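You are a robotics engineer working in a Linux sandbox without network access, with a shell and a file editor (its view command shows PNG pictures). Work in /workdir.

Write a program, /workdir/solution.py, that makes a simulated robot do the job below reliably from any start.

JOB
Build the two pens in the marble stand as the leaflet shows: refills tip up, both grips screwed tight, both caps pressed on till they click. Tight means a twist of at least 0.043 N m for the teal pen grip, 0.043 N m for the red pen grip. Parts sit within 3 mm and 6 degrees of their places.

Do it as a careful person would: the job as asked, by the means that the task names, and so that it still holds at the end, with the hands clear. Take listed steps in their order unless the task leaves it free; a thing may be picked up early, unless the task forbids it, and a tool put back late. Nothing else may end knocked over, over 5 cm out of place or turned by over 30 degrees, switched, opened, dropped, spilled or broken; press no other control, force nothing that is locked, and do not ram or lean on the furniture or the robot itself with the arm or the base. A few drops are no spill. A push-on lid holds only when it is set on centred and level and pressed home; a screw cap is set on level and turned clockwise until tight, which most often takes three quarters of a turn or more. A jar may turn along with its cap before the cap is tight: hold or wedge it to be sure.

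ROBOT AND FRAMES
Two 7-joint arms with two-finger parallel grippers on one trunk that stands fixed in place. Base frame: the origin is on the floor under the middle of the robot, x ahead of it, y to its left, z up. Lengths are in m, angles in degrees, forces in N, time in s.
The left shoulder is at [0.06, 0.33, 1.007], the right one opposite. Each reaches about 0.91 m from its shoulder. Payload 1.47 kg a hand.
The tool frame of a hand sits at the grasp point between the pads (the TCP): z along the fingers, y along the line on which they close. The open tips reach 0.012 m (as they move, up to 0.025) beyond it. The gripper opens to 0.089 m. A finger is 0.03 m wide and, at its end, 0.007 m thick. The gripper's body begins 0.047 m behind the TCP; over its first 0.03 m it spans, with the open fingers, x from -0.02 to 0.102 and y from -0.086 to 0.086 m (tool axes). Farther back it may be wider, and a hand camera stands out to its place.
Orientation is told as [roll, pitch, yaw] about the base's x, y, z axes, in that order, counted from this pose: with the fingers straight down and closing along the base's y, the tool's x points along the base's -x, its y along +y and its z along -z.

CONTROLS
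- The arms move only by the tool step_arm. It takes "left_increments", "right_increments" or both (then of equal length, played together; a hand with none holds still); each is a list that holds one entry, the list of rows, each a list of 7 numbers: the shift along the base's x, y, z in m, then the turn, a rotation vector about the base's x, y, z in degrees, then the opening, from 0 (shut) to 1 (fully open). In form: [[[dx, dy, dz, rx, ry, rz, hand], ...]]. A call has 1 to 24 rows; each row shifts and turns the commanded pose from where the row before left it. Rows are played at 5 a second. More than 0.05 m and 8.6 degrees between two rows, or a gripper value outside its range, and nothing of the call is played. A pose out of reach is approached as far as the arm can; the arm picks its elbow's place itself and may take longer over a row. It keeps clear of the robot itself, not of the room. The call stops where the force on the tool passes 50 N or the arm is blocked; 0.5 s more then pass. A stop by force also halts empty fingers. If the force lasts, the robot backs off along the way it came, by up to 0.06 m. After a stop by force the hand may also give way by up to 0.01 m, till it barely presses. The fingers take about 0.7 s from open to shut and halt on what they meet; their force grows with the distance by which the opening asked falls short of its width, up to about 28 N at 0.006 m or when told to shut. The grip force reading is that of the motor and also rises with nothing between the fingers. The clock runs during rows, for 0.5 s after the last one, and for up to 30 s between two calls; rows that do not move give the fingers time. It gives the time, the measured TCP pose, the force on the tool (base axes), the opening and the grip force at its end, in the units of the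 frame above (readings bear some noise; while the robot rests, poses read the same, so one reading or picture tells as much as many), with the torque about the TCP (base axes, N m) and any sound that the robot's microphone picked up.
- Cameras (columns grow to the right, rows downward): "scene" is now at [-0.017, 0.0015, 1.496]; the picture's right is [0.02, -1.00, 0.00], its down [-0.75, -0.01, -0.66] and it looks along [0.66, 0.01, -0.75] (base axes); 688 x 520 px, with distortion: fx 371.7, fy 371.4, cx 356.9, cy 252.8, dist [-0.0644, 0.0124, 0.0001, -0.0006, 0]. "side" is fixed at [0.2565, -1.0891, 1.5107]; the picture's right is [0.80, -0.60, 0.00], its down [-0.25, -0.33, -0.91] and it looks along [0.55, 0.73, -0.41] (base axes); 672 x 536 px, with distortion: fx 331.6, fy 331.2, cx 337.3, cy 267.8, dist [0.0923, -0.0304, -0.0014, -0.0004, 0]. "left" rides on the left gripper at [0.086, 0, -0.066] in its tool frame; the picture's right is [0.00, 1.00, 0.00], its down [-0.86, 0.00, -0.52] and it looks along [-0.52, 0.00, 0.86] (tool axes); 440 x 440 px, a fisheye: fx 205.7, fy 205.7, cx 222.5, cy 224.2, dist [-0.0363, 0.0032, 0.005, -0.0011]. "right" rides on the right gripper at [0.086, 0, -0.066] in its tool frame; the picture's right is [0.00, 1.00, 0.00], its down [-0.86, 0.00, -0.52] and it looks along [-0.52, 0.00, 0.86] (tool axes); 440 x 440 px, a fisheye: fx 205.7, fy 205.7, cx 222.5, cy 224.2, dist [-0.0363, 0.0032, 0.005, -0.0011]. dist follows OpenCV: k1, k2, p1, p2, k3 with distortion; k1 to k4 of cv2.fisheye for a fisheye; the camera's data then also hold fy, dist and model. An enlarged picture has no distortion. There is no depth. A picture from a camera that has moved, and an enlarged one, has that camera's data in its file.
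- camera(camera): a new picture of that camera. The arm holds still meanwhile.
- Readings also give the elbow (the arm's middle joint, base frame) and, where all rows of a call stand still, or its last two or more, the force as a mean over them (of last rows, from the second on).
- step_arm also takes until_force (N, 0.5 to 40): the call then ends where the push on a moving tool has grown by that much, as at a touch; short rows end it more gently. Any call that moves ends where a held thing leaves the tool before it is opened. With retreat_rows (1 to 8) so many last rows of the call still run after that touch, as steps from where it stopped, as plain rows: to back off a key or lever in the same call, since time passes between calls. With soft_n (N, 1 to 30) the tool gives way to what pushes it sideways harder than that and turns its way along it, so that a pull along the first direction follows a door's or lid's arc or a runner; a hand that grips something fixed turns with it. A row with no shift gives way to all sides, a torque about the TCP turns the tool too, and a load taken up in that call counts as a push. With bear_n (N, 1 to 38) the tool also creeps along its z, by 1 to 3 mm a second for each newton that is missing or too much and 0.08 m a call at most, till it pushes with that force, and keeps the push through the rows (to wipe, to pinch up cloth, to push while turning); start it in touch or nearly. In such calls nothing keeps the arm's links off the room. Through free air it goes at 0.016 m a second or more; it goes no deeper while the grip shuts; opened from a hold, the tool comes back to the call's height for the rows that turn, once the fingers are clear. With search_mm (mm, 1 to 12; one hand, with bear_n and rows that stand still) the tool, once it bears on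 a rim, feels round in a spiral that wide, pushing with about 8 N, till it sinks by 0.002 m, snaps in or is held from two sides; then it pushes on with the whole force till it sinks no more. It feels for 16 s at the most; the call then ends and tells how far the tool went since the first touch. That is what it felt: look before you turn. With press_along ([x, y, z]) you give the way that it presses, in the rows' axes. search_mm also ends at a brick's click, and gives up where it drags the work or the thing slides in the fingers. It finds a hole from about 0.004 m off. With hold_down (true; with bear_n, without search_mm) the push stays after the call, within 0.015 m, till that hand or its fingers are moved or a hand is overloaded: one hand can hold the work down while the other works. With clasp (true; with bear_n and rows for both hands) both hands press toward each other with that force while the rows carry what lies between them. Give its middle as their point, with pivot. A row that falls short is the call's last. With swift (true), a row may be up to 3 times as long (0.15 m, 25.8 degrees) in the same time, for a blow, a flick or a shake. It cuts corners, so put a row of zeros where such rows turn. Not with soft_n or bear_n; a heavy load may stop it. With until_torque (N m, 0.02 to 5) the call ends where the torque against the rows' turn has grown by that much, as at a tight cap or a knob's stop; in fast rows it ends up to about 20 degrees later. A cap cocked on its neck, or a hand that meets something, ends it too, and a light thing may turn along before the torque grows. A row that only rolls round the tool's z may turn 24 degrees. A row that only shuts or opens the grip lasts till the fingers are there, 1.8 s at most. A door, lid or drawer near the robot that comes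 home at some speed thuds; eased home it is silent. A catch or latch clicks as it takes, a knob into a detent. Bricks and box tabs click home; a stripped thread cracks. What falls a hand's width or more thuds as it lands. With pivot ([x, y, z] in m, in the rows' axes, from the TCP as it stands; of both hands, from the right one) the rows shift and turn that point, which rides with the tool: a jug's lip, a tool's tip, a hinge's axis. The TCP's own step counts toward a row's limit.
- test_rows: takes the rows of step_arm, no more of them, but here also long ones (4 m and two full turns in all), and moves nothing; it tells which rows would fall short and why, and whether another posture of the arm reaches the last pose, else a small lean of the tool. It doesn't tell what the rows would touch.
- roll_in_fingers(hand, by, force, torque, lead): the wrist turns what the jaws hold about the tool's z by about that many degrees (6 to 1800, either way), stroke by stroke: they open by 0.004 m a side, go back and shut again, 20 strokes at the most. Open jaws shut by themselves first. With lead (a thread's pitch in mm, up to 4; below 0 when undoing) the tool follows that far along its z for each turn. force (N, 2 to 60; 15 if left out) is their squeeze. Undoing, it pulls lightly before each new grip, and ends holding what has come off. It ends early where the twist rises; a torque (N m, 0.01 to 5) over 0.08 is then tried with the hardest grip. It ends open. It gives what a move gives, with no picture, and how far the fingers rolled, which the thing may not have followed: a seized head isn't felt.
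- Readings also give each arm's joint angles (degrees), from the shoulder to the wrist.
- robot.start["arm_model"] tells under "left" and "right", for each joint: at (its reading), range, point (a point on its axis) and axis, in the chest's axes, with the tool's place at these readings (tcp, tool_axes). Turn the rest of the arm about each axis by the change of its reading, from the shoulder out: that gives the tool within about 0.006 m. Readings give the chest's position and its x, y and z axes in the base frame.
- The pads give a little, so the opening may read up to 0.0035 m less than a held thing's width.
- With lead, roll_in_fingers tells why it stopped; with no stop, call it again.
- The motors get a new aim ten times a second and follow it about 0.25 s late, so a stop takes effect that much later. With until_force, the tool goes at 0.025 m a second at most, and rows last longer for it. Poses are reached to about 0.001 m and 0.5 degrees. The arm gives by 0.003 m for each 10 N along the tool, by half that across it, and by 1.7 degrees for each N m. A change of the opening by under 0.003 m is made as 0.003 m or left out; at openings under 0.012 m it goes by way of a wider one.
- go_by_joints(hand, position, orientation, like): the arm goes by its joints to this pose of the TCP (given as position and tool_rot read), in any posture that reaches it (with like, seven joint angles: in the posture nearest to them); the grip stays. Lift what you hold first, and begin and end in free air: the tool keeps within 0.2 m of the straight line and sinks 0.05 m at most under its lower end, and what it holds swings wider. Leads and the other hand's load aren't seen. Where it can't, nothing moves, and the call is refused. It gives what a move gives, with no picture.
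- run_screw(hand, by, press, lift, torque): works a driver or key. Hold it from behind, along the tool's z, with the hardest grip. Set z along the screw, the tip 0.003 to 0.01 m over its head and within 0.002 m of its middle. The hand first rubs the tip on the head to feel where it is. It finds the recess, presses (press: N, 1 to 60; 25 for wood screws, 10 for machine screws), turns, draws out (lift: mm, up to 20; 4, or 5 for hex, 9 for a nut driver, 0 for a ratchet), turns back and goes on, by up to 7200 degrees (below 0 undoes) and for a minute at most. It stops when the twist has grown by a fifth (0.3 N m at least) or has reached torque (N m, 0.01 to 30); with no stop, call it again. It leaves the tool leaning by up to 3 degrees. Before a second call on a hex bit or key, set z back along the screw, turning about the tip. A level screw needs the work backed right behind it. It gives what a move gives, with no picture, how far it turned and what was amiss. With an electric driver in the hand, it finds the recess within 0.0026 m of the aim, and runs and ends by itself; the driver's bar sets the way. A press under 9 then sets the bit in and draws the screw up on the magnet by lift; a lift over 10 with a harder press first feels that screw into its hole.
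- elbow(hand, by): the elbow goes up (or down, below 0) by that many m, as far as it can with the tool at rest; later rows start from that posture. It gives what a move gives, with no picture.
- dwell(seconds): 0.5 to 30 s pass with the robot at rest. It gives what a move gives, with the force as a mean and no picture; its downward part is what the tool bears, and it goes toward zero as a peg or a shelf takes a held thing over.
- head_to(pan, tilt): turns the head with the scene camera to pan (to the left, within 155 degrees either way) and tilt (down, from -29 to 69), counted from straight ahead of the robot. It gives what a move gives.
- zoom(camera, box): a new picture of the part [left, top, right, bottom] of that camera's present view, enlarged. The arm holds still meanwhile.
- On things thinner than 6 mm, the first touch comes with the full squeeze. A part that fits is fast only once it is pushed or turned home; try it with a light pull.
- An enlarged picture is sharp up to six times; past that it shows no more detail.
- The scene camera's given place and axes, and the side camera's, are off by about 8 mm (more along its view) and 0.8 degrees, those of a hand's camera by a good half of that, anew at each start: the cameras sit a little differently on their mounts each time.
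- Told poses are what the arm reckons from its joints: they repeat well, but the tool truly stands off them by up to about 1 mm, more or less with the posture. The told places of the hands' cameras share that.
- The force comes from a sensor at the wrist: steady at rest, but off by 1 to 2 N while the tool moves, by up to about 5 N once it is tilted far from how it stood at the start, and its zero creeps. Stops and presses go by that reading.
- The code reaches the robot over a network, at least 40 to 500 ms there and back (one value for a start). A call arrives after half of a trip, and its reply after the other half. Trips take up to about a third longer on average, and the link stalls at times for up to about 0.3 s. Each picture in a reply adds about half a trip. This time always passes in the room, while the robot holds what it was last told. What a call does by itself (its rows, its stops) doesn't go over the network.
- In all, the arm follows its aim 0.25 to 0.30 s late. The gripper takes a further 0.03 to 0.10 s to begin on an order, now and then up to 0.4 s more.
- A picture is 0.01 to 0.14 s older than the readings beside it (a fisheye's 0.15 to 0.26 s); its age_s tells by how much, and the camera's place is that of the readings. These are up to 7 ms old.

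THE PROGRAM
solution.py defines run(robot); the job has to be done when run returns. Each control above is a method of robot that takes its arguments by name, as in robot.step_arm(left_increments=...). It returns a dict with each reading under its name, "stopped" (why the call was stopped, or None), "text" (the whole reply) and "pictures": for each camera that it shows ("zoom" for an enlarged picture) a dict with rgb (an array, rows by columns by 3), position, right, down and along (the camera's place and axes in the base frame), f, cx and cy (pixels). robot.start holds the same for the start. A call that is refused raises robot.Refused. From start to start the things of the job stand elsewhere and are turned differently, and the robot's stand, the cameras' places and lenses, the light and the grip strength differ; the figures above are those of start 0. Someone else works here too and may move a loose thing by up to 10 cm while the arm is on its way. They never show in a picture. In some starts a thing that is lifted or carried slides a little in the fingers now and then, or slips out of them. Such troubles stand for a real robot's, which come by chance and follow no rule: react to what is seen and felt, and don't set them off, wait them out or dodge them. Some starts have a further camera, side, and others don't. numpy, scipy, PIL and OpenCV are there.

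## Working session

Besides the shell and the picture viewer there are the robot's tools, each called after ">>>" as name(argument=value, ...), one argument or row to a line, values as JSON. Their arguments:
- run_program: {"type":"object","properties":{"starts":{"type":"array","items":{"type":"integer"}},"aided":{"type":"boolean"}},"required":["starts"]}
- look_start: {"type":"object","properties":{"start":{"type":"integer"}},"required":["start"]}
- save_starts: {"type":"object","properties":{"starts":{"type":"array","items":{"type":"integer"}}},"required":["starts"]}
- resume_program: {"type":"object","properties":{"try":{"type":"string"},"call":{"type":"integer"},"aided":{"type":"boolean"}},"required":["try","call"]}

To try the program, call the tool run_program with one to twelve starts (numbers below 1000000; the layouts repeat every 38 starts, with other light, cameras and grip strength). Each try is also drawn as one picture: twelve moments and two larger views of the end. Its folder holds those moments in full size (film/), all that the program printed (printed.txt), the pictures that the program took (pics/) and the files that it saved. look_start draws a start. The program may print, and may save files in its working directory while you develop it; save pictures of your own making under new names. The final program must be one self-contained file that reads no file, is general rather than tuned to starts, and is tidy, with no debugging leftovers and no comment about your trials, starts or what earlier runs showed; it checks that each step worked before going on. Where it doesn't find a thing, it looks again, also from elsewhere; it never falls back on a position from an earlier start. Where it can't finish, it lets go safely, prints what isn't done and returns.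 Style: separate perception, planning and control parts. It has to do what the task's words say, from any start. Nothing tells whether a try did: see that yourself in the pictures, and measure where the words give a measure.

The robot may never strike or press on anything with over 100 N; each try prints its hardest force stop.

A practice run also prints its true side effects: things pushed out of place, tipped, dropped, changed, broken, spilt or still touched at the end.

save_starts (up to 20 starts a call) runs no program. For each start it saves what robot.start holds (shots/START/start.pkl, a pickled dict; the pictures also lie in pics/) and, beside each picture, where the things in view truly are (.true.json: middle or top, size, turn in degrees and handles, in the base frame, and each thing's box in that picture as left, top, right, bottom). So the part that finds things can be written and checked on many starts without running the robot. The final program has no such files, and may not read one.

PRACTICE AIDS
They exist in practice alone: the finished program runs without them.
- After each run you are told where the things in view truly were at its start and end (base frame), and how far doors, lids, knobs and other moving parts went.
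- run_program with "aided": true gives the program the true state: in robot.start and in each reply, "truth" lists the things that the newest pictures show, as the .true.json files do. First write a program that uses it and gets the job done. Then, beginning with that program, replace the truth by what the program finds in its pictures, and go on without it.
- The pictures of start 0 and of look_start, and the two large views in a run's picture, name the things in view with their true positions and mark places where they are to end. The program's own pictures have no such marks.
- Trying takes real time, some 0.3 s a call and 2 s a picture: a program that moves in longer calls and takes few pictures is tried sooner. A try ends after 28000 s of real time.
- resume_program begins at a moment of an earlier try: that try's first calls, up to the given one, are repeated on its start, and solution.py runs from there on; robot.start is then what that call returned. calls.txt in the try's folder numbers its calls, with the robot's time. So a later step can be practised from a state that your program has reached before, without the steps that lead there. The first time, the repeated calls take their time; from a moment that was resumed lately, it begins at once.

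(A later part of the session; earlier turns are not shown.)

```bash
cd /workdir && cat src/00_head* src/10_geometry* src/20_shapes* src/25_world*
```

```text
"""Builds two rollerball pens in the marble stand, following the leaflet.

Barrels, rings, refills, grips and caps are found with the hand cameras, which calibrate
themselves on the stand's sockets. The file runs from geometry through perception, planning
and control to the job itself. Lengths are in m and angles in degrees.
"""
import collections
import contextlib
import copy
import itertools
from dataclasses import dataclass, field, replace
from functools import cached_property, partial

import cv2
import numpy as np
from scipy.optimize import least_squares
from scipy.spatial.transform import Rotation


# ======================================================================================
# Geometry
# ======================================================================================

EX, EY, UP = np.eye(3)
SIDES = ('left', 'right')
COLOURS = ('teal', 'red')


class Trouble(Exception):
    """A step did not work out."""


def unit(v):
    v = np.asarray(v, float)
    return v / np.maximum(np.linalg.norm(v, axis=-1, keepdims=True), 1e-12)


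def ramp(values, low, high):
    return np.clip((values - low) / (high - low), 0, 1)


def cheapest(options):
    """Of (cost, ...) options the one with the least finite cost, or None."""
    return min((option for option in options if np.isfinite(option[0])), key=lambda option: option[0], default=None)


def turn(vector):
    """The rotation matrix (or matrices) of a rotation vector in degrees."""
    return Rotation.from_rotvec(np.asarray(vector, float), degrees=True).as_matrix()


def turn_vector(matrix):
    return Rotation.from_matrix(matrix).as_rotvec(degrees=True)


def wrap(angle, period=360.0):
    return (angle + period / 2) % period - period / 2


def heading(v):
    return float(np.degrees(np.arctan2(v[1], v[0])))


def level(angle):
    """The level unit vector with this heading."""
    return np.array([np.cos(np.radians(angle)), np.sin(np.radians(angle)), 0.0])


def angle_between(a, b):
    return float(np.degrees(np.arccos(np.clip(unit(a) @ unit(b), -1, 1))))


def swing(a, b):
    """The smallest rotation that takes direction a to direction b."""
    return turn(unit(np.cross(a, b)) * angle_between(a, b))


def apart(a, b):
    """The level distance between two points."""
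    return float(np.hypot(a[0] - b[0], a[1] - b[1]))


@dataclass(frozen=True)
class Pose:
    p: np.ndarray
    R: np.ndarray = field(default_factory=lambda: np.eye(3))

    def __matmul__(self, other):
        return Pose(self.p + self.R @ other.p, self.R @ other.R)

    def __call__(self, points):
        return np.asarray(points, float) @ self.R.T + self.p

    @property
    def inverse(self):
        return Pose(-self.R.T @ self.p, self.R.T)

    @property
    def axis(self):
        return self.R[:, 2]

    @property
    def yaw(self):
        return heading(self.R[:, 0])

    def at(self, height):
        """The point so far along the z axis."""
        return self.p + height * self.axis

    def shifted(self, shift):
        return Pose(self.p + shift, self.R)

    def turned(self, rotation, about):
        return Pose(about + rotation @ (self.p - about), rotation @ self.R)

    def toward(self, other, share):
        rotation = turn(share * turn_vector(other.R @ self.R.T))
        return Pose(self.p + share * (other.p - self.p), rotation @ self.R)

    def gap(self, other):
        """Distance and angle to another pose."""
        return (float(np.linalg.norm(other.p - self.p)),
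                float(np.linalg.norm(turn_vector(other.R @ self.R.T))))

    def near(self, other, distance, angle):
        return all(np.array(self.gap(other)) <= (distance, angle))


def upright(point, yaw=0.0):
    return Pose(np.array(point, float), turn(UP * yaw))


def lying(point, axis):
    """A pose with its z axis along a direction, its y axis level and its x axis downward."""
    left = unit(np.cross(UP, axis))
    return Pose(np.array(point, float), np.array([np.cross(left, unit(axis)), left, unit(axis)]).T)


def tool_axes(azimuth, tilt):
    """Tool axes with the fingers leaning from straight down toward a heading, the camera on
    the upper side and the closing line level."""
    return turn(UP * azimuth) @ turn(-EY * tilt) @ np.diag([1.0, -1.0, -1.0])


TOLD_ZERO = np.diag([-1.0, 1.0, -1.0])


def axes_from_told(angles):
    return Rotation.from_euler('xyz', angles, degrees=True).as_matrix() @ TOLD_ZERO


def told_from_axes(axes):
    return Rotation.from_matrix(axes @ TOLD_ZERO.T).as_euler('xyz', degrees=True).tolist()

# ======================================================================================
# Shapes of the things and of the gripper
# ======================================================================================

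@dataclass(frozen=True)
class Band:
    """A slice of a thing along its z axis: a cone or tube, round or hexagonal."""
    z0: float
    z1: float
    r0: float
    r1: float
    bore: float = 0.0
    hexagonal: bool = False

    def contains(self, points):
        x, y, z = np.moveaxis(points, -1, 0)
        radius = np.hypot(x, y)
        outward = np.maximum(abs(y), 0.5 * abs(y) + 0.866 * abs(x)) if self.hexagonal else radius
        limit = self.r0 + (self.r1 - self.r0) * (z - self.z0) / (self.z1 - self.z0)
        return (z > self.z0) & (z < self.z1) & (outward < limit - 1e-4) & (radius >= self.bore)

    def skin(self, spacing=0.004):
        shares = np.linspace(0, 1, 2 + int((self.z1 - self.z0) / spacing))
        around = np.array([level(a) * (1.155 if self.hexagonal and a % 60 == 0 else 1) for a in range(0, 360, 30)])
        return np.vstack([(self.r0 + s * (self.r1 - self.r0)) * around + (self.z0 + s * (self.z1 - self.z0)) * UP
                          for s in shares])


@dataclass(frozen=True)
class Block:
    """A box between two corners."""
    low: tuple
    high: tuple

    def contains(self, points):
        return np.all((points > np.array(self.low) + 2e-4) & (points < np.array(self.high) - 2e-4), axis=-1)

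    def skin(self, spacing=0.005):
        x, y, z = (np.linspace(a, b, 2 + int((b - a) / spacing)) for a, b in zip(self.low, self.high))
        grid = np.stack(np.meshgrid(x, y, z, indexing='ij'), -1)
        inside = np.zeros(grid.shape[:3], bool)
        inside[1:-1, 1:-1, :-1] = True
        return grid[~inside]

    def outline(self):
        """The edges round the top."""
        (x0, y0, _), (x1, y1, z) = self.low, self.high
        return polygon([(x0, y0, z), (x1, y0, z), (x1, y1, z), (x0, y1, z)])

    def uprights(self):
        return tuple((np.r_[corner[:2], self.low[2]], corner) for corner, _ in self.outline())


@dataclass(frozen=True, eq=False)
class Shape:
    """A thing in its own frame. A part has its origin at its foot, and its z axis points to
    the end that is on top in the finished pen."""
    body: tuple
    circles: tuple = ()     # (radius, height[, x, y]) of round edges that show in a picture
    flanks: tuple = ()      # bands whose outline shows in a picture
    lines: tuple = ()       # (start, end) of straight edges that show in a picture
    painted: tuple = ()     # (band, tint) of what is coloured; no tint stands for the pen's colour

    def contains(self, points):
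        return np.any([piece.contains(points) for piece in self.body], axis=0)

    @cached_property
    def skin(self):
        """Points spread over the outside."""
        return np.vstack([piece.skin() for piece in self.body])

    @cached_property
    def length(self):
        return float(self.skin[:, 2].max())

    def edges(self, eye, spacing):
        """Points and tangents of the edges, as seen from an eye in the thing's frame."""
        points, tangents = [], []
        for radius, height, *middle in self.circles:
            a = np.linspace(0, 2 * np.pi, int(np.clip(2 * np.pi * radius / spacing, 12, 100)), False)
            points.append(np.c_[radius * np.cos(a), radius * np.sin(a), 0 * a] + [*(middle or (0, 0)), height])
            tangents.append(np.c_[-np.sin(a), np.cos(a), 0 * a])
        lines = list(self.lines)
        for band in self.flanks:
            slope = (band.r1 - band.r0) / (band.z1 - band.z0)
            cosine = (band.r0 + slope * (eye[2] - band.z0)) / max(np.hypot(*eye[:2]), 1e-9)
            if abs(cosine) < 1:
                for sign in (-1, 1):
                    out = level(heading(eye) + sign * np.degrees(np.arccos(cosine)))
                    lines.append((band.r0 * out + band.z0 * UP, band.r1 * out + band.z1 * UP))
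        for start, end in lines:
            seen_length = np.linalg.norm(np.cross(end - start, unit(eye - (start + end) / 2)))
            count = int(np.clip(seen_length / spacing, 2, 40))
            points.append(start + np.outer((np.arange(count) + 0.5) / count, end - start))
            tangents.append(np.tile(unit(end - start), (count, 1)))
        return np.vstack(points), np.vstack(tangents)

    def paint(self, eye, colour):
        """(tint, points that face the eye) for each coloured band."""
        return [(tint or colour, np.array([1.02 * band.r0 * level(heading(eye) + a) + z * UP for a in (-40, -20, 20, 40)
                                           for z in np.linspace(band.z0, band.z1, 9)[1:-1]]))
                for band, tint in self.painted]


def polygon(corners):
    corners = np.array(corners, float)
    return tuple(zip(corners, np.roll(corners, -1, axis=0)))


def hexagon(apothem, height):
    return polygon([apothem / 0.866 * level(60 * k) + height * UP for k in range(6)])


SHOULDER = 0.088            # height of a barrel's shoulder, on which the ring rests
HEX_BODY = Band(0, SHOULDER, 0.0085, 0.0085, hexagonal=True)
NECK = Band(SHOULDER, 0.096, 0.0068, 0.0068, 0.0053)
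NECK_RIMS = ((0.00533, NECK.z1), (0.00625, NECK.z1))
BARREL = Shape((HEX_BODY, NECK), NECK_RIMS, (NECK,),
               hexagon(0.0085, SHOULDER) + hexagon(0.0085, 0)
               + tuple((a, a + SHOULDER * UP) for a, _ in hexagon(0.0085, 0)), ((HEX_BODY, None),))
BARREL_TOP = Shape(BARREL.body, NECK_RIMS, (), hexagon(0.0085, SHOULDER))

RING_BAND = Band(0, 0.008, 0.0093, 0.0093, 0.0075)
RING = Shape((RING_BAND,), ((0.0093, 0.008), (0.0075, 0.008), (0.0093, 0.0)), (RING_BAND,))

REFILL_BANDS = (Band(0, 0.103, 0.003, 0.003), Band(0.103, 0.107, 0.003, 0.0012),
                Band(0.107, 0.123, 0.0012, 0.0012), Band(0.123, 0.126, 0.0012, 0.0005))
PLUG = Band(0, 0.0115, 0.003, 0.003)
REFILL = Shape(REFILL_BANDS, ((0.003, PLUG.z0), (0.003, PLUG.z1)), REFILL_BANDS, (), ((PLUG, 'blue'),))

GRIP_BANDS = (Band(0, 0.007, 0.005, 0.005), Band(0.007, 0.0085, 0.0083, 0.0076),
              Band(0.0085, 0.0285, 0.00595, 0.00595), Band(0.0285, 0.038, 0.00595, 0.00295))
GRIP = Shape(GRIP_BANDS, ((0.0082, 0.0079), (0.00755, 0.0085), (0.006, 0.0285), (0.0029, 0.038), (0.0018, 0.038)),
             GRIP_BANDS[:1] + GRIP_BANDS[2:], (), ((GRIP_BANDS[2], None),))

CAP_BANDS = (Band(0, 0.044, 0.0085, 0.0085), Band(0.044, 0.0465, 0.0085, 0.0085), Band(0.0465, 0.048, 0.0085, 0.005))
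CAP = Shape(CAP_BANDS, ((0.0085, 0.0), (0.0085, 0.044), (0.0085, 0.0465)), CAP_BANDS[:1], (),
            ((CAP_BANDS[0], None), (CAP_BANDS[1], 'gold')))
CLIP_BAR = Block((0.0085, -0.00175, 0.013), (0.0106, 0.00175, 0.0455))      # on the cap's +x side
CLIP = Shape(CAP_BANDS + (CLIP_BAR,), (), (), CLIP_BAR.outline() + CLIP_BAR.uprights()[1:3])

# The stand, rack, board and leaflet have their origins on the table and x toward their backs.
STAND_TOP = 0.040
SOCKET_FLOOR = 0.008
SOCKET_PLACES = {'teal': 0.045 * EY, 'red': -0.045 * EY}
COLLAR = 0.015
STAND_BLOCK = Block((-0.040, -0.085, 0), (0.040, 0.085, STAND_TOP))
STAND = Shape((STAND_BLOCK,), tuple((COLLAR, STAND_TOP, *p[:2]) for p in SOCKET_PLACES.values()), (),
              STAND_BLOCK.outline())
SOCKET = Shape((Band(-0.001, 0, COLLAR, COLLAR, COLLAR),), ((COLLAR, 0.0),), (), hexagon(0.0088, 0))

RACK_BLOCK = Block((-0.080, -0.048, 0), (0.080, 0.048, 0.028))
RACK = Shape((RACK_BLOCK,), (), (), RACK_BLOCK.outline())

PEG_TOPS = tuple((x, y, z) for x, z in ((-0.030, 0.015), (0.030, 0.024)) for y in (-0.026, 0.026))
BOARD_BLOCK = Block((-0.055, -0.048, 0), (0.055, 0.048, 0.012))
BOARD = Shape((BOARD_BLOCK, *(Block((x - 0.005, y - 0.005, 0.012), (x + 0.005, y + 0.005, z)) for x, y, z in PEG_TOPS)),
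              tuple((0.0055, z, x, y) for x, y, z in PEG_TOPS), (), BOARD_BLOCK.outline())

LEAFLET_TOP = np.array([0.13, 0, 0.265])    # the sheet leans back from its lower edge to here
LEAFLET_CORNERS = [-0.21 * EY + 0.6 * LEAFLET_TOP, -0.21 * EY, 0.21 * EY, 0.21 * EY + 0.6 * LEAFLET_TOP]
LEAFLET_SHEET = np.array([s * LEAFLET_TOP + y * EY for s in np.linspace(0, 1, 21) for y in np.linspace(-0.21, 0.21, 36)])
LEAFLET = Shape((Block((0, -0.21, 0), (0.193, 0.21, 0.001)),), (), (), polygon(LEAFLET_CORNERS)[:3])

FULL_OPENING = 0.089
PAD_HALF_WIDTH = 0.016
CAMERA_MOUNT = Pose(np.array([0.086, 0, -0.066]),
                    np.array([[0, 1, 0], [-0.8562, 0, -0.5167], [-0.5167, 0, 0.8562]]).T)


def tip_reach(opening):
    """How far the finger tips stand beyond the TCP; the linkage swings them as they open."""
    return np.sqrt(0.055 ** 2 - (opening / 2 - 0.009) ** 2) - 0.030


def gripper_boxes(opening):
    """The hand as boxes (low corner, high corner) in the tool frame, mirrored in y."""
    pad, tip = opening / 2, tip_reach(opening)
    knuckle = 0.062 + 0.27 * opening
    return np.array([
        [(-0.016, pad, tip - 0.010), (0.016, pad + 0.007, tip)],
        [(-0.016, pad, tip - 0.042), (0.016, pad + 0.013, tip - 0.010)],
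        [(-0.014, pad + 0.002, -0.047), (0.014, pad + 0.022, tip - 0.042)],
        [(-0.014, pad + 0.002, -0.050), (0.014, knuckle - 0.012, tip - 0.052)],
        [(-0.014, 0.030, -0.085), (0.014, knuckle, tip - 0.062)],
        [(-0.020, 0, -0.062), (0.030, 0.052, -0.047)],
        [(-0.026, 0, -0.085), (0.034, 0.052, -0.062)],
        [(-0.038, 0, -0.160), (0.038, 0.052, -0.085)],
        [(-0.056, 0, -0.127), (-0.030, 0.019, -0.083)],
        [(0.030, 0, -0.130), (0.080, 0.010, -0.070)],
        [(0.068, 0, -0.098), (0.110, 0.020, -0.058)],
        [(-0.050, 0, -0.300), (0.050, 0.050, -0.160)]])


def box_distances(points, boxes):
    """Distances of tool-frame points from each of the mirrored boxes."""
    points = np.array(points, np.float32)
    points[..., 1] = abs(points[..., 1])
    boxes = boxes.astype(np.float32)
    squares = sum(np.maximum(np.maximum(boxes[:, 0, k] - points[..., k, None], points[..., k, None] - boxes[:, 1, k]), 0) ** 2
                  for k in range(3))
    return np.sqrt(squares)


def box_corners(boxes):
    return np.array([(x, side * y, z) for box in boxes for x in box[:, 0] for y in box[:, 1]
                     for z in box[:, 2] for side in (-1, 1)])


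# ======================================================================================
# What is known of the parts and where things are
# ======================================================================================

@dataclass(frozen=True, eq=False)
class Kind:
    """One kind of pen part. Heights in the pen count from the socket's floor."""
    name: str
    shape: Shape
    widths: tuple           # least and most between the pads
    seat: float             # height of its foot in the finished pen
    entry: float            # height at which its foot meets the pen on the way down
    engaged: float          # with its foot lower than this it may be let go
    pad_limit: float        # the pads that bring it have to stay above this height
    standing_holds: tuple   # heights on the part for the pads' lowest corner, the best first
    lying_holds: tuple      # the same for the middle of the pads, when it lies
    coloured: bool = False
    slot: tuple = ()        # x and z of its foot in the rack
    travel: float = 0.0     # how far above its seat it rests until it is screwed or pressed

    @property
    def radius(self):
        return self.widths[0] / 2


BARRELS = Kind('barrel', BARREL, (0.017, 0.0197), 0.0, 0.032, 0.014, 0.035, (0.067, 0.076, 0.052),
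               (0.066, 0.054, 0.042), True, (0.055, 0.006))
RINGS = Kind('ring', RING, (0.0186, 0.019), SHOULDER, NECK.z1, 0.0925, 0.089, (0.0015,), (0.014,))
REFILLS = Kind('refill', REFILL, (0.006, 0.006), 0.005, NECK.z1, 0.060, 0.0975, (0.088, 0.075),
               (0.086, 0.072, 0.058), False, (0.0, 0.006))
GRIPS = Kind('grip', GRIP, (0.0115, 0.0122), 0.089, 0.131, 0.0945, 0.0975, (0.011,), (0.027, 0.031), True,
             (-0.055, 0.021), 0.003)
CAPS = Kind('cap', CAP, (0.017, 0.0192), 0.098, 0.131, 0.116, 0.0975, (0.016,),
            (0.026, 0.021, 0.031, 0.016, 0.036, 0.011, 0.040), True, (), 0.002)
KINDS = (BARRELS, RINGS, REFILLS, GRIPS, CAPS)      # in the leaflet's order
RACK_COLUMNS = (0.026, -0.026)


@dataclass(eq=False)
class Part:
    kind: Kind
    colour: str             # None for rings and refills, which suit either pen
    pose: Pose

    @property
    def middle(self):
        return self.pose.at(self.kind.shape.length / 2)

    @property
    def stands(self):
        return self.pose.axis[2] > 0.8

    @property
    def skin(self):
        return self.pose(self.kind.shape.skin)


class Scene:
    """The poses of the things on the table; None for one that has not been seen."""

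    def __init__(self):
        self.stand = self.leaflet = self.rack = self.board = None
        self.loose, self.in_hand = [], []
        self.pens = {colour: [] for colour in COLOURS}
        self.failed_grasps = []

    @property
    def table(self):
        return self.stand.p[2]

    def in_pen(self, colour, height):
        """The pose of a part whose foot is at this height in a pen."""
        return self.stand @ upright(SOCKET_PLACES[colour] + (SOCKET_FLOOR + height) * UP)

    def move_stand(self, pose):
        for part in itertools.chain(*self.pens.values()):
            part.pose = pose @ self.stand.inverse @ part.pose
        self.stand = pose

    def has(self, kind, colour):
        return any(part.kind is kind for part in self.pens[colour])

    def supply(self, kind, colour):
        return [part for part in self.loose if part.kind is kind and part.colour in (colour, None)]

    def missing(self, kind, colour=None):
        """How many parts of a kind, or of that colour, are neither in a pen, nor in a hand, nor found."""
        pens = [colour] if colour else COLOURS
        found = [part for part in self.loose + self.in_hand if part.kind is kind and (not colour or part.colour == colour)]
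        return sum(not self.has(kind, pen) for pen in pens) - len(found)

    def with_part(self, old, new):
        """A copy of the scene in which one loose part is another."""
        scene = copy.copy(self)
        scene.loose = [new if part is old else part for part in self.loose]
        return scene

    def fixtures(self):
        return [(shape, pose) for shape, pose in ((STAND, self.stand), (RACK, self.rack), (BOARD, self.board)) if pose]

    def solids(self, without=()):
        parts = self.loose + [part for pen in self.pens.values() for part in pen]
        return self.fixtures() + [(part.kind.shape, part.pose) for part in parts if part not in without]

    def leaflet_sheet(self):
        """Points on the leaflet; while it is unseen, wherever it may be behind the stand."""
        if self.leaflet:
            return self.leaflet(LEAFLET_SHEET)
        return self.stand(LEAFLET_SHEET + 0.06 * EX)

    def obstacles(self, without=()):
        return np.vstack([pose(shape.skin) for shape, pose in self.solids(without)] + [self.leaflet_sheet()])

    def ceiling(self):
        """The height above which nothing but the leaflet stands, even with the next parts in the pens."""
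        coming = KINDS[:1 + max(2, *map(len, self.pens.values()))]
        return max([pose(shape.skin)[:, 2].max() for shape, pose in self.solids()]
                   + [self.table + SOCKET_FLOOR + kind.seat + kind.travel + kind.shape.length for kind in coming])

    def support(self, point):
        """The height of what a thing at this place would rest on."""
        tops = [shape.body[0].high[2] for shape, pose in self.fixtures()
                if shape.body[0].contains(np.r_[pose.inverse(point)[:2], 0.005])]
        return self.table + max(tops, default=0.0)
```

```bash
cd /workdir && cat src/30_vision* src/45_closeup*
```

```text
# ======================================================================================
# Perception: pictures and the fitting of shapes to their edges
# ======================================================================================

def sample(image, pixels):
    """Bilinear samples of an image at pixels of any leading shape; zero outside."""
    flat = np.asarray(pixels, np.float32).reshape(-1, 2)
    padded = np.zeros((-(-len(flat) // 1024) * 1024, 2), np.float32)
    padded[:len(flat)] = flat
    values = cv2.remap(image, padded.reshape(-1, 1024, 2), None, cv2.INTER_LINEAR)
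    return values.reshape(len(padded), -1)[:len(flat)].reshape(*np.shape(pixels)[:-1], -1)


class View:
    """An undistorted picture from a hand camera, with the camera's and the tool's poses."""

    def __init__(self, rgb, f, centre, camera, tool, opening):
        self.rgb, self.f, self.centre = rgb.astype(np.float32), f, np.array(centre)
        self.camera, self.tool, self.opening = camera, tool, opening
        self.size = np.array(rgb.shape[1::-1])
        self._slopes = {}

    def project(self, points):
        local = (points - self.camera.p) @ self.camera.R
        return self.centre + self.f * local[..., :2] / np.maximum(local[..., 2:], 1e-3)

    def at_height(self, pixels, height):
        plane = (np.asarray(pixels, float) - self.centre) / self.f
        rays = np.concatenate([plane, np.ones_like(plane[..., :1])], -1) @ self.camera.R.T
        return self.camera.p + rays * (height - self.camera.p[2]) / rays[..., 2:]

    def pixel_size(self, point):
        return float((point - self.camera.p) @ self.camera.axis / self.f)

    @cached_property
    def tints(self):
        """For each colour that matters, how much each pixel has it, from 0 to 1."""
        smooth = cv2.GaussianBlur(self.rgb, (0, 0), 0.8)
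        r, g, b = np.moveaxis(smooth / (smooth.max(axis=2, keepdims=True) + 12), 2, 0)
        return {'teal': ramp(np.minimum(g, b) - r - 0.6 * abs(g - b), 0.15, 0.35),
                'red': ramp(r - np.maximum(g, b) - 1.2 * np.maximum(g - b, 0), 0.12, 0.32),
                'blue': ramp(b - np.maximum(r, g) - np.maximum(g - r, 0), 0.08, 0.22),
                'gold': ramp(np.minimum(r, g) - b, 0.15, 0.40),
                'wood': ramp(np.minimum(r - g, g - b), 0.03, 0.08) * ramp(g, 0.5, 0.6)}

    def slopes(self, blur):
        """Colour gradients along columns and rows, scaled so that a step reads as its height."""
        if blur not in self._slopes:
            smooth = cv2.GaussianBlur(np.sqrt(self.rgb + 4), (0, 0), blur)
            gain = 2.5 * np.hypot(blur, 1.0) / 8
            self._slopes[blur] = [gain * cv2.Sobel(smooth, cv2.CV_32F, *d) for d in ((1, 0), (0, 1))]
        return self._slopes[blur]

    def contrast(self, pixels, normals, blur):
        """Colour steps across and along the edges that have these normals."""
        return steps_across(*(sample(slope, pixels) for slope in self.slopes(blur)), normals)

    def normals(self, points, tangents):
        along = unit(self.project(points + 1e-4 * tangents) - self.project(points))
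        return along[..., ::-1] * [1, -1]

    def shows(self, points, solids=()):
        """Which points lie in the picture, hidden neither by the hand nor by (shape, pose)s."""
        pixels = self.project(points)
        seen = np.all((pixels > 3) & (pixels < self.size - 4), axis=-1)
        toward_eye = unit(self.camera.p - points)[:, None]
        steps = np.r_[np.arange(0.0006, 0.012, 0.0006), np.arange(0.012, 0.14, 0.002)]
        rays = points[:, None] + steps[:, None] * toward_eye
        for shape, pose in solids:
            local = pose.inverse(rays)
            near = np.all((local > shape.skin.min(axis=0)) & (local < shape.skin.max(axis=0)), axis=-1)
            near[near] = shape.contains(local[near])
            seen &= ~near.any(axis=1)
        steps = np.arange(0.04, 0.17, 0.003)
        before = steps < np.linalg.norm(points - self.camera.p, axis=-1)[:, None] + 0.001
        gaps = box_distances(self.tool.inverse(self.camera.p - steps[:, None] * toward_eye), gripper_boxes(self.opening)[:7])
        return seen & ~((gaps.min(axis=-1) < 0.0008) & before).any(axis=1)


def steps_across(gx, gy, normals):
    nx, ny = (normals[..., k:k + 1].astype(np.float32) for k in (0, 1))
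    return np.linalg.norm(gx * nx + gy * ny, axis=-1), np.linalg.norm(gy * nx - gx * ny, axis=-1)


def edge_merit(across, along):
    """From 0 to 1: how clearly there is an edge that runs the expected way."""
    return np.maximum(across - 1.5 * along, 0) / (across + 1.0)


@dataclass(frozen=True)
class Freedom:
    """A way in which a pose is uncertain: a shift along, or a turn about, a direction."""
    direction: np.ndarray
    span: float             # how far to search, to both sides; zero leaves it to the refinement
    sigma: float            # the expected error
    pivot: np.ndarray = None


def shifts(span, sigma=None):
    return [Freedom(d, span, sigma or span) for d in (EX, EY)]


def displace(points, freedoms, amounts):
    """Points moved by rows of amounts, one for each freedom: turns first, then shifts."""
    amounts = np.atleast_2d(amounts)
    moved = np.broadcast_to(points, (len(amounts),) + points.shape)
    shift = np.zeros((len(amounts), 3))
    for freedom, amount in zip(freedoms, amounts.T):
        if freedom.pivot is None:
            shift += np.outer(amount, freedom.direction)
        elif amount.any():
            rotations = turn(np.outer(amount, freedom.direction))
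            moved = freedom.pivot + (moved - freedom.pivot) @ rotations.transpose(0, 2, 1)
    return moved + shift[:, None]


def displaced_pose(pose, freedoms, amounts):
    frame = displace(pose(np.vstack([np.zeros(3), np.eye(3)])), freedoms, amounts)[0]
    return Pose(frame[0], (frame[1:] - frame[0]).T)


@dataclass
class Fit:
    pose: Pose
    quality: float          # the share of the expected edges that were found
    matches: list           # for each view: (view, points in the shape's frame, pixels, normals)


def visible_edges(view, shape, pose, solids):
    points, tangents = shape.edges(pose.inverse(view.camera.p), max(0.0006, 2 * view.pixel_size(pose.p)))
    points, tangents = pose(points), tangents @ pose.R.T
    seen = view.shows(points, [(shape, pose), *solids])
    return points[seen], view.normals(points[seen], tangents[seen])


def visible_paint(view, shape, pose, colour, solids):
    bands = [(tint, pose(points)) for tint, points in shape.paint(pose.inverse(view.camera.p), colour)]
    seen = [(tint, points[view.shows(points, solids)]) for tint, points in bands if tint]
    return [(tint, points) for tint, points in seen if len(points)]


def tint_of(views, shape, pose, colour, solids=()):
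    """From 0 to 1: how well the worst of a part's coloured bands shows its colour."""
    values = {}
    for view in views:
        for tint, points in visible_paint(view, shape, pose, colour, solids):
            values.setdefault(tint, []).extend(sample(view.tints[tint], view.project(points)))
    return float(min(map(np.mean, values.values()), default=0.0 if shape.painted else 1.0))


def search_grid(views, points, freedoms):
    """A grid over the freedoms' spans, and its pitch in pixels."""
    moves = [max(np.linalg.norm(view.project(displace(points, [f], [f.span])[0]) - view.project(points), axis=1).max()
                 for view in views) for f in freedoms]
    pitch = 2.0
    while np.prod([2 * np.round(move / pitch) + 1 for move in moves]) > 9000:
        pitch += 0.5
    counts = [int(np.round(move / pitch)) for move in moves]
    axes = [np.arange(-count, count + 1) * f.span / max(count, 1) for f, count in zip(freedoms, counts)]
    return np.array(list(itertools.product(*axes))), pitch


def search_pose(views, shape, guess, freedoms, solids, colour):
    """The best pose on a grid over the freedoms' spans, and the grid's pitch in pixels."""
    edges = [(view, *visible_edges(view, shape, guess, solids)) for view in views]
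    edges = [(view, points[::1 + len(points) // 120], normals[::1 + len(points) // 120])
             for view, points, normals in edges if len(points) >= 8]
    if not edges:
        return guess, 3.0
    grid, pitch = search_grid([view for view, _, _ in edges], edges[0][1], freedoms)
    scores = -0.01 * ((grid / [f.sigma for f in freedoms]) ** 2).sum(axis=1)
    for view, points, normals in edges:
        paint = visible_paint(view, shape, guess, colour, solids) if colour else ()
        for first in range(0, len(grid), 2000):
            chunk = slice(first, first + 2000)
            pixels = view.project(displace(points, freedoms, grid[chunk]))
            scores[chunk] += edge_merit(*view.contrast(pixels, normals, max(1.2, 0.5 * pitch))).mean(axis=1)
            for tint, painted in paint:
                pixels = view.project(displace(painted, freedoms, grid[chunk]))
                scores[chunk] += 0.4 / len(paint) * sample(view.tints[tint], pixels).mean(axis=(1, 2))
    return displaced_pose(guess, freedoms, grid[np.argmax(scores)]), pitch


def match_edges(view, points, normals, reach):
    """For each edge point the pixel of a clear step within reach, and whether there is one."""
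    offsets = np.arange(-reach - 1, reach + 1.01, 0.5)
    pixels = view.project(points)
    across, along = view.contrast(pixels[:, None] + offsets[:, None] * normals[:, None], normals[:, None], 1.0)
    middle = across[:, 1:-1]
    peaks = (middle >= across[:, :-2]) & (middle > across[:, 2:]) & (middle > 1.5 * along[:, 1:-1]) & (middle > 0.45)
    merit = peaks * np.sqrt(middle) * np.exp(-0.5 * (offsets[1:-1] / reach) ** 2)
    best, rows = merit.argmax(axis=1), np.arange(len(points))
    before, peak, after = (across[rows, best + k] for k in range(3))
    refined = offsets[best + 1] + 0.25 * (before - after) / np.minimum(before - 2 * peak + after, -1e-6)
    found = merit[rows, best] > 0
    return pixels + np.where(found, refined, 0)[:, None] * normals, found


def fit_shape(views, shape, guess, freedoms, solids=(), colour=None):
    """Fits a shape's edges to the views: a grid search, then a robust refinement."""
    pose, pitch = search_pose(views, shape, guess, freedoms, solids, colour)
    sigmas = np.array([f.sigma for f in freedoms])
    so_far = np.zeros(len(freedoms))
    fit = Fit(pose, 0.0, [])
    for reach in (pitch + 1.5, 2.5, 2.0):
        matches, expected = [], 0
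        for view in views:
            points, normals = visible_edges(view, shape, pose, solids)
            expected += len(points)
            if len(points):
                pixels, found = match_edges(view, points, normals, reach)
                matches.append((view, points[found], pixels[found], normals[found]))
        if sum(len(match[1]) for match in matches) < 12:
            return Fit(pose, 0.0, [])
        here = [f if f.pivot is None else replace(f, pivot=pose(guess.inverse(f.pivot))) for f in freedoms]

        def misses(x):
            return np.concatenate([((view.project(displace(points, here, x * sigmas)[0]) - pixels) * normals).sum(axis=1)
                                   for view, points, pixels, normals in matches])

        def residuals(x):
            miss = misses(x)
            return np.r_[miss / (1 + miss ** 2) ** 0.25, 3 * (x + so_far)]

        x = least_squares(residuals, np.zeros(len(freedoms)), max_nfev=10).x
        local = [(view, pose.inverse(points), pixels, normals) for view, points, pixels, normals in matches]
        pose, so_far = displaced_pose(pose, here, x * sigmas), so_far + x
        fit = Fit(pose, float((abs(misses(x)) < 1.5).sum() / max(expected, 24)), local)
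    return fit


def calibrate_camera(fits, felt=None):
    """Solves for the camera's offset on its mount from views of fixed things at one height.

    fits holds one list of Fits for each thing, all made with the same, uncorrected mount;
    felt is the things' height, if a touch has told it.
    Gives the correction in the camera's frame, the things' places and the scatter in pixels."""
    def unpack(x):
        places = [np.r_[x[7 + 2 * k:9 + 2 * k], x[6]] * 0.001 + start for k, start in enumerate(starts)]
        return Pose(x[:3] * 0.001, turn(x[3:6])), places

    def residuals(x):
        correction, places = unpack(x)
        rows = []
        for place, thing in zip(places, fits):
            for fit in thing:
                view, points, pixels, normals = fit.matches[0]
                local = (view.camera @ correction).inverse(Pose(place, fit.pose.R)(points))
                miss = ((view.centre + view.f * local[:, :2] / local[:, 2:] - pixels) * normals).sum(axis=1)
                common = normals @ np.linalg.lstsq(normals, miss, rcond=None)[0]
                rows.append((miss - common + 0.12 * common) / np.sqrt(len(miss)) / 0.15)
        return np.concatenate(rows + [x[:3] / 8, x[3:6] / 0.6, x[6:7] / (0.1 if felt else 100)])

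    height = felt or np.mean([fit.pose.p[2] for thing in fits for fit in thing])
    starts = [np.r_[np.mean([fit.pose.p[:2] for fit in thing], axis=0), height] for thing in fits]
    solution = least_squares(residuals, np.zeros(7 + 2 * len(fits)))
    return (*unpack(solution.x), float(np.sqrt(2 * solution.cost / sum(map(len, fits)))))


# ======================================================================================
# Perception: measuring from close by
# ======================================================================================

def find_sockets(view, stand):
    """Fits of both sockets in one view of a camera that may be a little off its told place."""
    ray = unit(stand.at(STAND_TOP) - view.camera.p)
    stand = fit_shape([view], STAND, stand, shifts(0.016) + [Freedom(ray, 0.02, 0.02), Freedom(UP, 0, 3, stand.p)]).pose
    guesses = [stand @ upright(SOCKET_PLACES[colour] + STAND_TOP * UP) for colour in COLOURS]
    return [fit_shape([view], SOCKET, guess, shifts(0.003, 0.008) + [Freedom(unit(guess.p - view.camera.p), 0.006, 0.02)])
            for guess in guesses]


def refind(view, scene, part, span):
    """The pose of a loose part that is about where it was last seen, or None."""
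    shape = BARREL_TOP if part.kind is BARRELS and part.stands else part.kind.shape
    freedoms = shifts(span) + [Freedom(UP, 0, 0.0004)]
    if part.kind is BARRELS or not part.stands:
        freedoms.append(Freedom(UP, 6, 8, part.middle))
    others, colour = scene.solids([part]), None if part.stands else part.colour
    fit = fit_shape([view], shape, part.pose, freedoms, others, colour)
    if not part.stands:
        middle = fit.pose.at(shape.length / 2)
        leaning = fit_shape([view], shape, fit.pose, shifts(0.001, 0.003) + [
            Freedom(unit(middle - view.camera.p), 0.008, 0.006), Freedom(UP, 0, 5, middle),
            Freedom(unit(np.cross(UP, fit.pose.axis)), 24, 15, middle)], others, colour)
        if leaning.quality > fit.quality + 0.06 and not leaning.pose.near(fit.pose, 0.005, 5):
            fit = leaning
    coloured = not colour or tint_of([view], shape, fit.pose, colour, others) > 0.15
    return fit.pose if fit.quality > 0.5 and coloured else None


def find_in_hand(views, kind, guess, solids):
    """The pose of a held, upright part, which may have slid or swung between the pads."""
    tool = views[0].tool
    across, forward = tool.R[:, 1], unit(np.cross(UP, tool.R[:, 1]))
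    pivot = guess.at(guess.inverse(tool.at(0.012))[2])
    swinging = 2.0 if kind.shape.length > 0.04 else 0.5
    always = [Freedom(across, 0.0012, 0.001), Freedom(forward, 0, 0.5, pivot)]
    always += [Freedom(UP, 0, 2, pivot)] if kind is BARRELS else []
    colour = 'blue' if kind is REFILLS else None
    firm, slid = (fit_shape(views, kind.shape, guess, always + freedoms, solids, colour) for freedoms in (
        [Freedom(forward, 0.0015, 0.002), Freedom(UP, 0, 0.0002), Freedom(across, swinging, swinging, pivot)],
        [Freedom(forward, 0.003, 0.002), Freedom(UP, 0.012, 0.006), Freedom(across, 8, 5, pivot)]))
    moved = not slid.pose.near(firm.pose, 0.0025, 2) and slid.quality > firm.quality + 0.09
    fit = slid if moved or firm.quality < 0.45 else firm
    return fit.pose if fit.quality > 0.45 else None


def find_pen(view, scene, colour, feature, solids):
    """Where a pen's axis passes through its socket, its barrel's top or its ring, or None."""
    height = {SOCKET: STAND_TOP - SOCKET_FLOOR, BARREL_TOP: 0.0, RING: RINGS.seat}[feature]
    guess = scene.in_pen(colour, height)
    own = [part for part in scene.pens[colour] if part.kind.shape.body == feature.body]
    freedoms = shifts(0.004) + [Freedom(UP, 0, 0.0003)] + ([Freedom(UP, 4, 4, guess.p)] if feature is BARREL_TOP else [])
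    fit = fit_shape([view], feature, guess, freedoms, scene.solids(own) + list(solids))
    return fit.pose.p - height * UP if fit.quality > 0.45 else None


def find_top_part(view, scene, part):
    """The foot of the top part of a pen, which leans as far as its socket lets it, or None."""
    fit = fit_shape([view], part.kind.shape, part.pose, shifts(0.004) + [Freedom(UP, 0, 0.0004)], scene.solids([part]))
    return fit.pose.p if fit.quality > 0.45 else None


def find_on_pen(view, scene, colour, kind):
    """How high the foot of a part stands in a pen, or None if it isn't seen there."""
    feature = {BARRELS: SOCKET, RINGS: BARREL_TOP, REFILLS: BARREL_TOP}.get(kind, RING)
    expected = scene.in_pen(colour, kind.seat)
    own = [part for part in scene.pens[colour] if part.kind is kind]
    floor = find_pen(view, scene, colour, feature, [] if own else [(kind.shape, expected)])
    if floor is None:
        return None
    guess = Pose(floor + (kind.seat + 0.003) * UP, expected.R)
    sideways = unit(np.cross(UP, guess.p - view.camera.p))
    freedoms = [Freedom(UP, 0.007, 0.02), Freedom(sideways, 0.001, 0.001)]
    freedoms += [Freedom(UP, 4, 4, guess.p)] if kind is BARRELS else []
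    fit = fit_shape([view], kind.shape, guess, freedoms, scene.solids(own))
    return fit.pose.p[2] - floor[2] if fit.quality > 0.56 else None


def find_clip(view, cap, colour):
    """The heading of the clip of an upright cap; if none is seen, it is on the far side."""
    toward_eye = heading(view.camera.p - cap.p)
    options = []
    for yaw in toward_eye + np.arange(-110, 111, 2):
        pose = upright(cap.p, yaw)
        points, normals = visible_edges(view, CLIP, pose, ())
        bar = pose([(CLIP_BAR.high[0], 0, z) for z in np.linspace(0.016, 0.040, 12)])
        tints = [sample(view.tints[tint], view.project(bar)).mean() for tint in (colour, 'wood')]
        if len(points) > 12:
            merit = edge_merit(*view.contrast(view.project(points), normals, 1.2)).mean()
            options.append((0.4 * tints[0] - 0.2 * tints[1] - merit, pose))
    cost, pose = cheapest(options)
    return fit_shape([view], CLIP, pose, [Freedom(UP, 0, 4, pose.p)]).pose.yaw if cost < -0.6 else toward_eye + 180
```

```bash
cd /workdir && cat src/40_survey*
```

```text
# ======================================================================================
# Perception: finding things on the table
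# ======================================================================================

PITCH = 0.001               # what a pixel of an overhead view covers on the table


def overhead_view(tiles, low, high, table):
    """Joins pictures from one place into a white-balanced one that looks straight down."""
    eye = tiles[0].camera.p
    columns, rows = np.round((np.array(high) - low)[::-1] / PITCH).astype(int)
    view = View(np.zeros((rows, columns, 3)), (eye[2] - table) / PITCH, (np.array(high) - eye[:2])[::-1] / PITCH,
                Pose(eye, np.array([-EY, -EX, -UP]).T), tiles[0].tool, tiles[0].opening)
    ground = view.at_height(np.dstack(np.meshgrid(np.arange(columns), np.arange(rows))), table)
    total = np.zeros((rows, columns, 1), np.float32)
    for tile in tiles:
        pixels = tile.project(ground)
        inside = np.minimum(pixels - 1, tile.size - 2 - pixels).min(axis=2, keepdims=True)
        weight = (ramp(inside, 0, 30) ** 2 * (tile.f / 500) ** 4).astype(np.float32)
        rgb = sample(tile.rgb, pixels)
        shared = ((weight > 0) & (total > 0))[..., 0]
        if shared.sum() > 200:
            rgb *= np.median((view.rgb[shared] + 1) / (rgb[shared] + 1), axis=0)
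        total += weight
        view.rgb += (rgb - view.rgb) * weight / np.maximum(total, 1e-12)
    colours = view.rgb[total[..., 0] > 0][::7]
    for _ in range(2):
        greyish = np.ptp(colours, axis=1) / (colours.max(axis=1) + 1)
        gain = 130 / np.median(colours[greyish <= np.percentile(greyish, 60)], axis=0)
        colours, view.rgb = colours * gain, view.rgb * gain.astype(np.float32)
    return view


def peaks(scores, count, floor, spacing):
    """Pixels of the highest local maxima."""
    highest = cv2.dilate(scores, np.ones((spacing, spacing), np.uint8))
    rows, columns = np.nonzero((scores >= highest) & (scores > floor))
    return np.c_[columns, rows][np.argsort(-scores[rows, columns])[:count]]


def annulus(inner, outer):
    reach = np.arange(-int(outer) - 1, int(outer) + 2)
    radius = np.hypot(*np.meshgrid(reach, reach))
    kernel = ((radius >= inner) & (radius <= outer)).astype(np.float32)
    return kernel / kernel.sum()


def disc(width):
    return cv2.getStructuringElement(cv2.MORPH_ELLIPSE, (2 * int(width / 2 / PITCH) + 1,) * 2)


def cover(view, solids, grow=0.003):
    """Which pixels these (shape, pose)s fill."""
    mask = np.zeros(view.rgb.shape[:2], np.uint8)
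    for shape, pose in solids:
        points = LEAFLET_SHEET if shape is LEAFLET else shape.skin
        cv2.fillConvexPoly(mask, cv2.convexHull(view.project(pose(points)).astype(np.int32)), 1)
    return cv2.dilate(mask, disc(2 * grow)) > 0


def blobs(mask, least):
    """The pixels of each connected patch of at least so many, the largest first."""
    count, labels, stats, _ = cv2.connectedComponentsWithStats(mask.astype(np.uint8))
    order = [k for k in np.argsort(-stats[:, cv2.CC_STAT_AREA]) if k and stats[k, cv2.CC_STAT_AREA] >= least]
    return [np.argwhere(labels == k)[:, ::-1].astype(np.float32) for k in order[:8]]


def best_fit(fits, floor):
    return max((fit for fit in fits if fit.quality > floor), key=lambda fit: fit.quality, default=None)


def find_stand(views, table):
    """The stand's pose, from a teal and a red collar that lie the right way apart."""
    fits = []
    for view in views:
        scale = 1 / view.pixel_size(np.r_[view.camera.p[:2], table + STAND_TOP])
        collars = []
        for colour in COLOURS:
            inner, outer = (cv2.filter2D(view.tints[colour], -1, annulus(a * scale, b * scale))
                            for a, b in ((0.010, 0.014), (0.017, 0.021)))
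            collars.append(view.at_height(peaks(inner - outer, 3, 0.25, 15), table + STAND_TOP))
        for teal, red in itertools.product(*collars):
            if abs(apart(teal, red) - 0.090) < 0.012:
                guess = upright((teal + red) / 2 - STAND_TOP * UP, heading(teal - red) - 90)
                fits.append(fit_shape([view], STAND, guess, shifts(0.004) + [
                    Freedom(unit(guess.p - view.camera.p), 0.03, 0.03), Freedom(UP, 3, 5, guess.p)]))
    fit = best_fit(fits, 0.5)
    return fit and fit.pose


def find_leaflet(views, stand):
    """The leaflet that stands behind the stand."""
    guess = stand @ upright([0.085, 0.02, 0])
    fit = fit_shape(views, LEAFLET, guess, [Freedom(stand.R[:, 0], 0.04, 0.06), Freedom(stand.R[:, 1], 0.1, 0.15),
                                            Freedom(UP, 12, 20, guess.p)], [(STAND, stand)])
    return fit.pose if fit.quality > 0.5 else None


def find_slab(views, shape, table, solids):
    """A wooden rack or board, from a patch of wood of about its size."""
    block = shape.body[0]
    area = np.prod((np.array(block.high) - block.low)[:2]) / PITCH ** 2
    fits = []
    for view in views:
        wood = (view.tints['wood'] > 0.5) & (view.rgb.max(axis=2) > 130) | (view.tints['teal'] + view.tints['red'] > 0.5)
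        wood = cv2.morphologyEx((wood & ~cover(view, solids)).astype(np.uint8), cv2.MORPH_CLOSE, disc(0.011))
        for pixels in blobs(cv2.morphologyEx(wood, cv2.MORPH_OPEN, disc(0.045)), 0.45 * area):
            middle, _, angle = cv2.minAreaRect(pixels)
            place = view.at_height(middle, table + block.high[2]) - block.high[2] * UP
            if len(pixels) < 1.8 * area and not any(apart(place, fit.pose.p) < 0.02 and fit.quality > 0.7 for fit in fits):
                for yaw in (wrap(-angle, 180), wrap(90 - angle, 180)):
                    fits.append(fit_shape(views, shape, upright(place, yaw),
                                          shifts(0.016, 0.03) + [Freedom(UP, 6, 12, place)], solids))
    fit = best_fit(fits, 0.6)
    return fit and fit.pose


def ring_places(view, hidden):
    """Pixels round which the edges run in a circle as wide as a ring."""
    gx, gy = view.slopes(1.0)
    radius = RING_BAND.r0 / PITCH
    scores = np.zeros(view.rgb.shape[:2], np.float32)
    for angle in range(0, 180, 15):
        normal = level(angle)[:2]
        merit = edge_merit(*steps_across(gx, gy, normal))
        for reach in (-radius, radius, -0.78 * radius, 0.78 * radius):
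            scores += cv2.warpAffine(merit, np.c_[np.eye(2), reach * normal], tuple(view.size)) / 48
    return peaks(scores * ~hidden, 4, 0.22, 13)


def colour_patches(view, colour, hidden, least):
    """The pixels of each patch of a colour."""
    mask = ((view.tints[colour] > 0.5) & ~hidden).astype(np.uint8)
    return blobs(cv2.morphologyEx(mask, cv2.MORPH_CLOSE, disc(0.007)), least)


def share_explained(view, patch, kind, pose):
    """How much of a patch of colour a part in this pose accounts for."""
    columns, rows = patch.T.astype(int)
    return cover(view, [(Shape(kind.shape.painted[0][:1]), pose)], 0.002)[rows, columns].mean()


def taken_up(scene, view):
    """The pixels of an overhead view that are off the table or show something known."""
    parts = [(shape, pose) for shape, pose in scene.solids() if shape not in (STAND, RACK, BOARD)]
    collars = [(SOCKET, scene.in_pen(colour, STAND_TOP - SOCKET_FLOOR)) for colour in COLOURS]
    return cover(view, parts + collars + ([(LEAFLET, scene.leaflet)] if scene.leaflet else []))


def resting(scene, kind, pose):
    """The pose, brought down on to what the part rests on if it is about level with that."""
    stands = pose.axis[2] > 0.8
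    middle = pose.at(kind.shape.length / 2)
    height = scene.support(middle) + (kind.shape.length / 2 if stands else kind.radius)
    if abs(middle[2] - height) > 0.004 or not (stands or abs(pose.axis[2]) < 0.08):
        return pose
    flat = pose if stands else pose.turned(swing(pose.axis, pose.axis * [1, 1, 0]), middle)
    return flat.shifted((height - middle[2]) * UP)


def fit_loose(views, kind, colour, guess, solids):
    """Fits a part in the first view, and then its height and slope in all views. Each view
    rates the fit by itself, as the cameras agree only to a millimetre."""
    middle = guess.at(kind.shape.length / 2)
    spin = [] if guess.axis[2] > 0.8 and kind is not BARRELS else [Freedom(UP, 16, 20, middle)]
    pose = fit_shape(views[:1], kind.shape, guess, shifts(0.006, 0.01) + spin, solids, colour).pose
    middle = pose.at(kind.shape.length / 2)
    ray = unit(middle - views[0].camera.p)
    freedoms = shifts(0.001, 0.003) + [Freedom(ray, 0.014, 0.012)]
    if guess.axis[2] < 0.8:
        freedoms += [Freedom(UP, 0, 5, middle), Freedom(unit(np.cross(ray, pose.axis)), 20, 20, middle)]
    pose = fit_shape(views, kind.shape, pose, freedoms, solids, colour).pose
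    qualities = [fit_shape([view], kind.shape, pose, shifts(0.0015), solids).quality for view in views]
    return Fit(pose, 0.7 * max(qualities) + 0.3 * np.mean(qualities), [])


def guesses_for(scene, kind, view, patch):
    """Ways in which a part may lie or stand so that its colour shows as this patch."""
    band, _ = kind.shape.painted[0]
    pixel, direction = patch.mean(axis=0), np.r_[np.linalg.eigh(np.cov(patch.T))[1][::-1, 1], 0]
    along, support = (band.z0 + band.z1) / 2, scene.support(view.at_height(pixel, scene.table + 0.015))
    middle = view.at_height(pixel, support + kind.radius)
    on_a_flat = upright(np.zeros(3), 90 if kind is BARRELS else 0)
    return ([lying(middle - along * axis, axis) @ on_a_flat for axis in (direction, -direction)]
            + [upright(view.at_height(pixel, support + along) - along * UP)])


def identify(scene, views, colour, candidates, explained):
    """The best of the (kind, guess) candidates as a Part, or None if none of them fits."""
    options = []
    for kind, guess in candidates:
        fit = fit_loose(views, kind, colour, guess, scene.solids())
        tint = tint_of(views, kind.shape, fit.pose, colour, scene.solids())
        if fit.quality > (0.48 if kind.shape.painted else 0.78) and tint > 0.2:
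            part = Part(kind, colour if kind.coloured else None, resting(scene, kind, fit.pose))
            options.append((-fit.quality - 0.5 * tint - explained(kind, fit.pose), part))
    best = cheapest(options)


def find_racked(scene, views):
    """The parts that stand in the rack."""
    slots = [Part(kind, None, scene.rack @ upright([kind.slot[0], y, kind.slot[1]]))
             for kind in KINDS if kind.slot for y in RACK_COLUMNS]
    found = []
    for part in slots:
        shape = part.kind.shape
        solids = scene.solids() + [(other.kind.shape, other.pose) for other in slots if other is not part]
        fits = [fit_shape([view], shape, part.pose, shifts(0.002, 0.003), solids) for view in views]
        tints = {colour: max(tint_of([view], shape, fit.pose, colour, solids) for view, fit in zip(views, fits))
                 for colour in COLOURS}
        colour = max(tints, key=tints.get) if part.kind.coloured else None
        if max(fit.quality for fit in fits) > 0.5 and scene.missing(part.kind, colour) > 0:
            found.append(Part(part.kind, colour, part.pose))
    return found


def find_loose(scene, view, close_up):
    """Adds the missing parts that an overhead view shows to the scene."""
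    def add(colour, candidates, reach, explained=lambda kind, pose: 0):
        place = candidates[0][1].at(candidates[0][0].shape.length / 2)
        if all(apart(place, part.middle) > 0.01 for part in scene.loose):
            part = identify(scene, close_up(place, reach), colour, candidates, explained)
            scene.loose += [part] if part else []

    for colour in COLOURS:
        for patch in colour_patches(view, colour, taken_up(scene, view), 60):
            kinds = [kind for kind in KINDS if kind.coloured and scene.missing(kind, colour) > 0]
            if kinds:
                add(colour, [(kind, guess) for kind in kinds for guess in guesses_for(scene, kind, view, patch)],
                    0.015 + max(kind.shape.length for kind in kinds) / 2, partial(share_explained, view, patch))
    for pixel in ring_places(view, taken_up(scene, view)) if scene.missing(RINGS) > 0 else ():
        if scene.missing(RINGS) > 0:
            supports = {scene.support(view.at_height(pixel, scene.table + 0.015) + 0.01 * level(a)) for a in range(0, 360, 90)}
            add(None, [(RINGS, upright(view.at_height(pixel, z + 0.004) - 0.004 * UP)) for z in sorted(supports)], 0.024)
    for patch in colour_patches(view, 'blue', taken_up(scene, view), 6):
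        if scene.missing(REFILLS) > 0:
            guess = guesses_for(scene, REFILLS, view, patch)[0]
            fit = fit_shape([view], REFILL, guess, shifts(0.002) + [Freedom(UP, 180, 1e4, guess.at(0.003))], scene.solids())
            if fit.quality > 0.4:
                add('blue', [(REFILLS, fit.pose)], 0.075)


def follow_stand(scene, views, close_up):
    """Notes where the stand is now, should it have been moved."""
    scene.loose, scene.rack, scene.board = [], None, None
    if max(fit_shape([view], STAND, scene.stand, shifts(0.002), scene.solids()).quality for view in views) > 0.5:
        return
    stand = find_stand(views, scene.table)
    if not stand:
        raise Trouble('the stand was not found')
    scene.move_stand(upright([*stand.p[:2], scene.table], stand.yaw))
    scene.move_stand(fit_shape(close_up(stand.at(STAND_TOP), 0.09), STAND, scene.stand,
                               shifts(0.008) + [Freedom(UP, 2, 3, scene.stand.p)], scene.solids()).pose)


def survey(scene, views, close_up):
    """Finds the stand, leaflet, rack, board and loose parts anew in overhead views.

    close_up(place, reach) gives enlarged views of a place, the steepest first."""
    follow_stand(scene, views, close_up)
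    scene.leaflet = find_leaflet(views, scene.stand)
    known = [(STAND, scene.stand)] + ([(LEAFLET, scene.leaflet)] if scene.leaflet else [])
    scene.rack = find_slab(views, RACK, scene.table, known)
    scene.board = find_slab(views, BOARD, scene.table, known + ([(RACK, scene.rack)] if scene.rack else []))
    if scene.rack:
        scene.loose += find_racked(scene, close_up(scene.rack.at(0.06), 0.09))
    for view in views:
        find_loose(scene, view, close_up)
```

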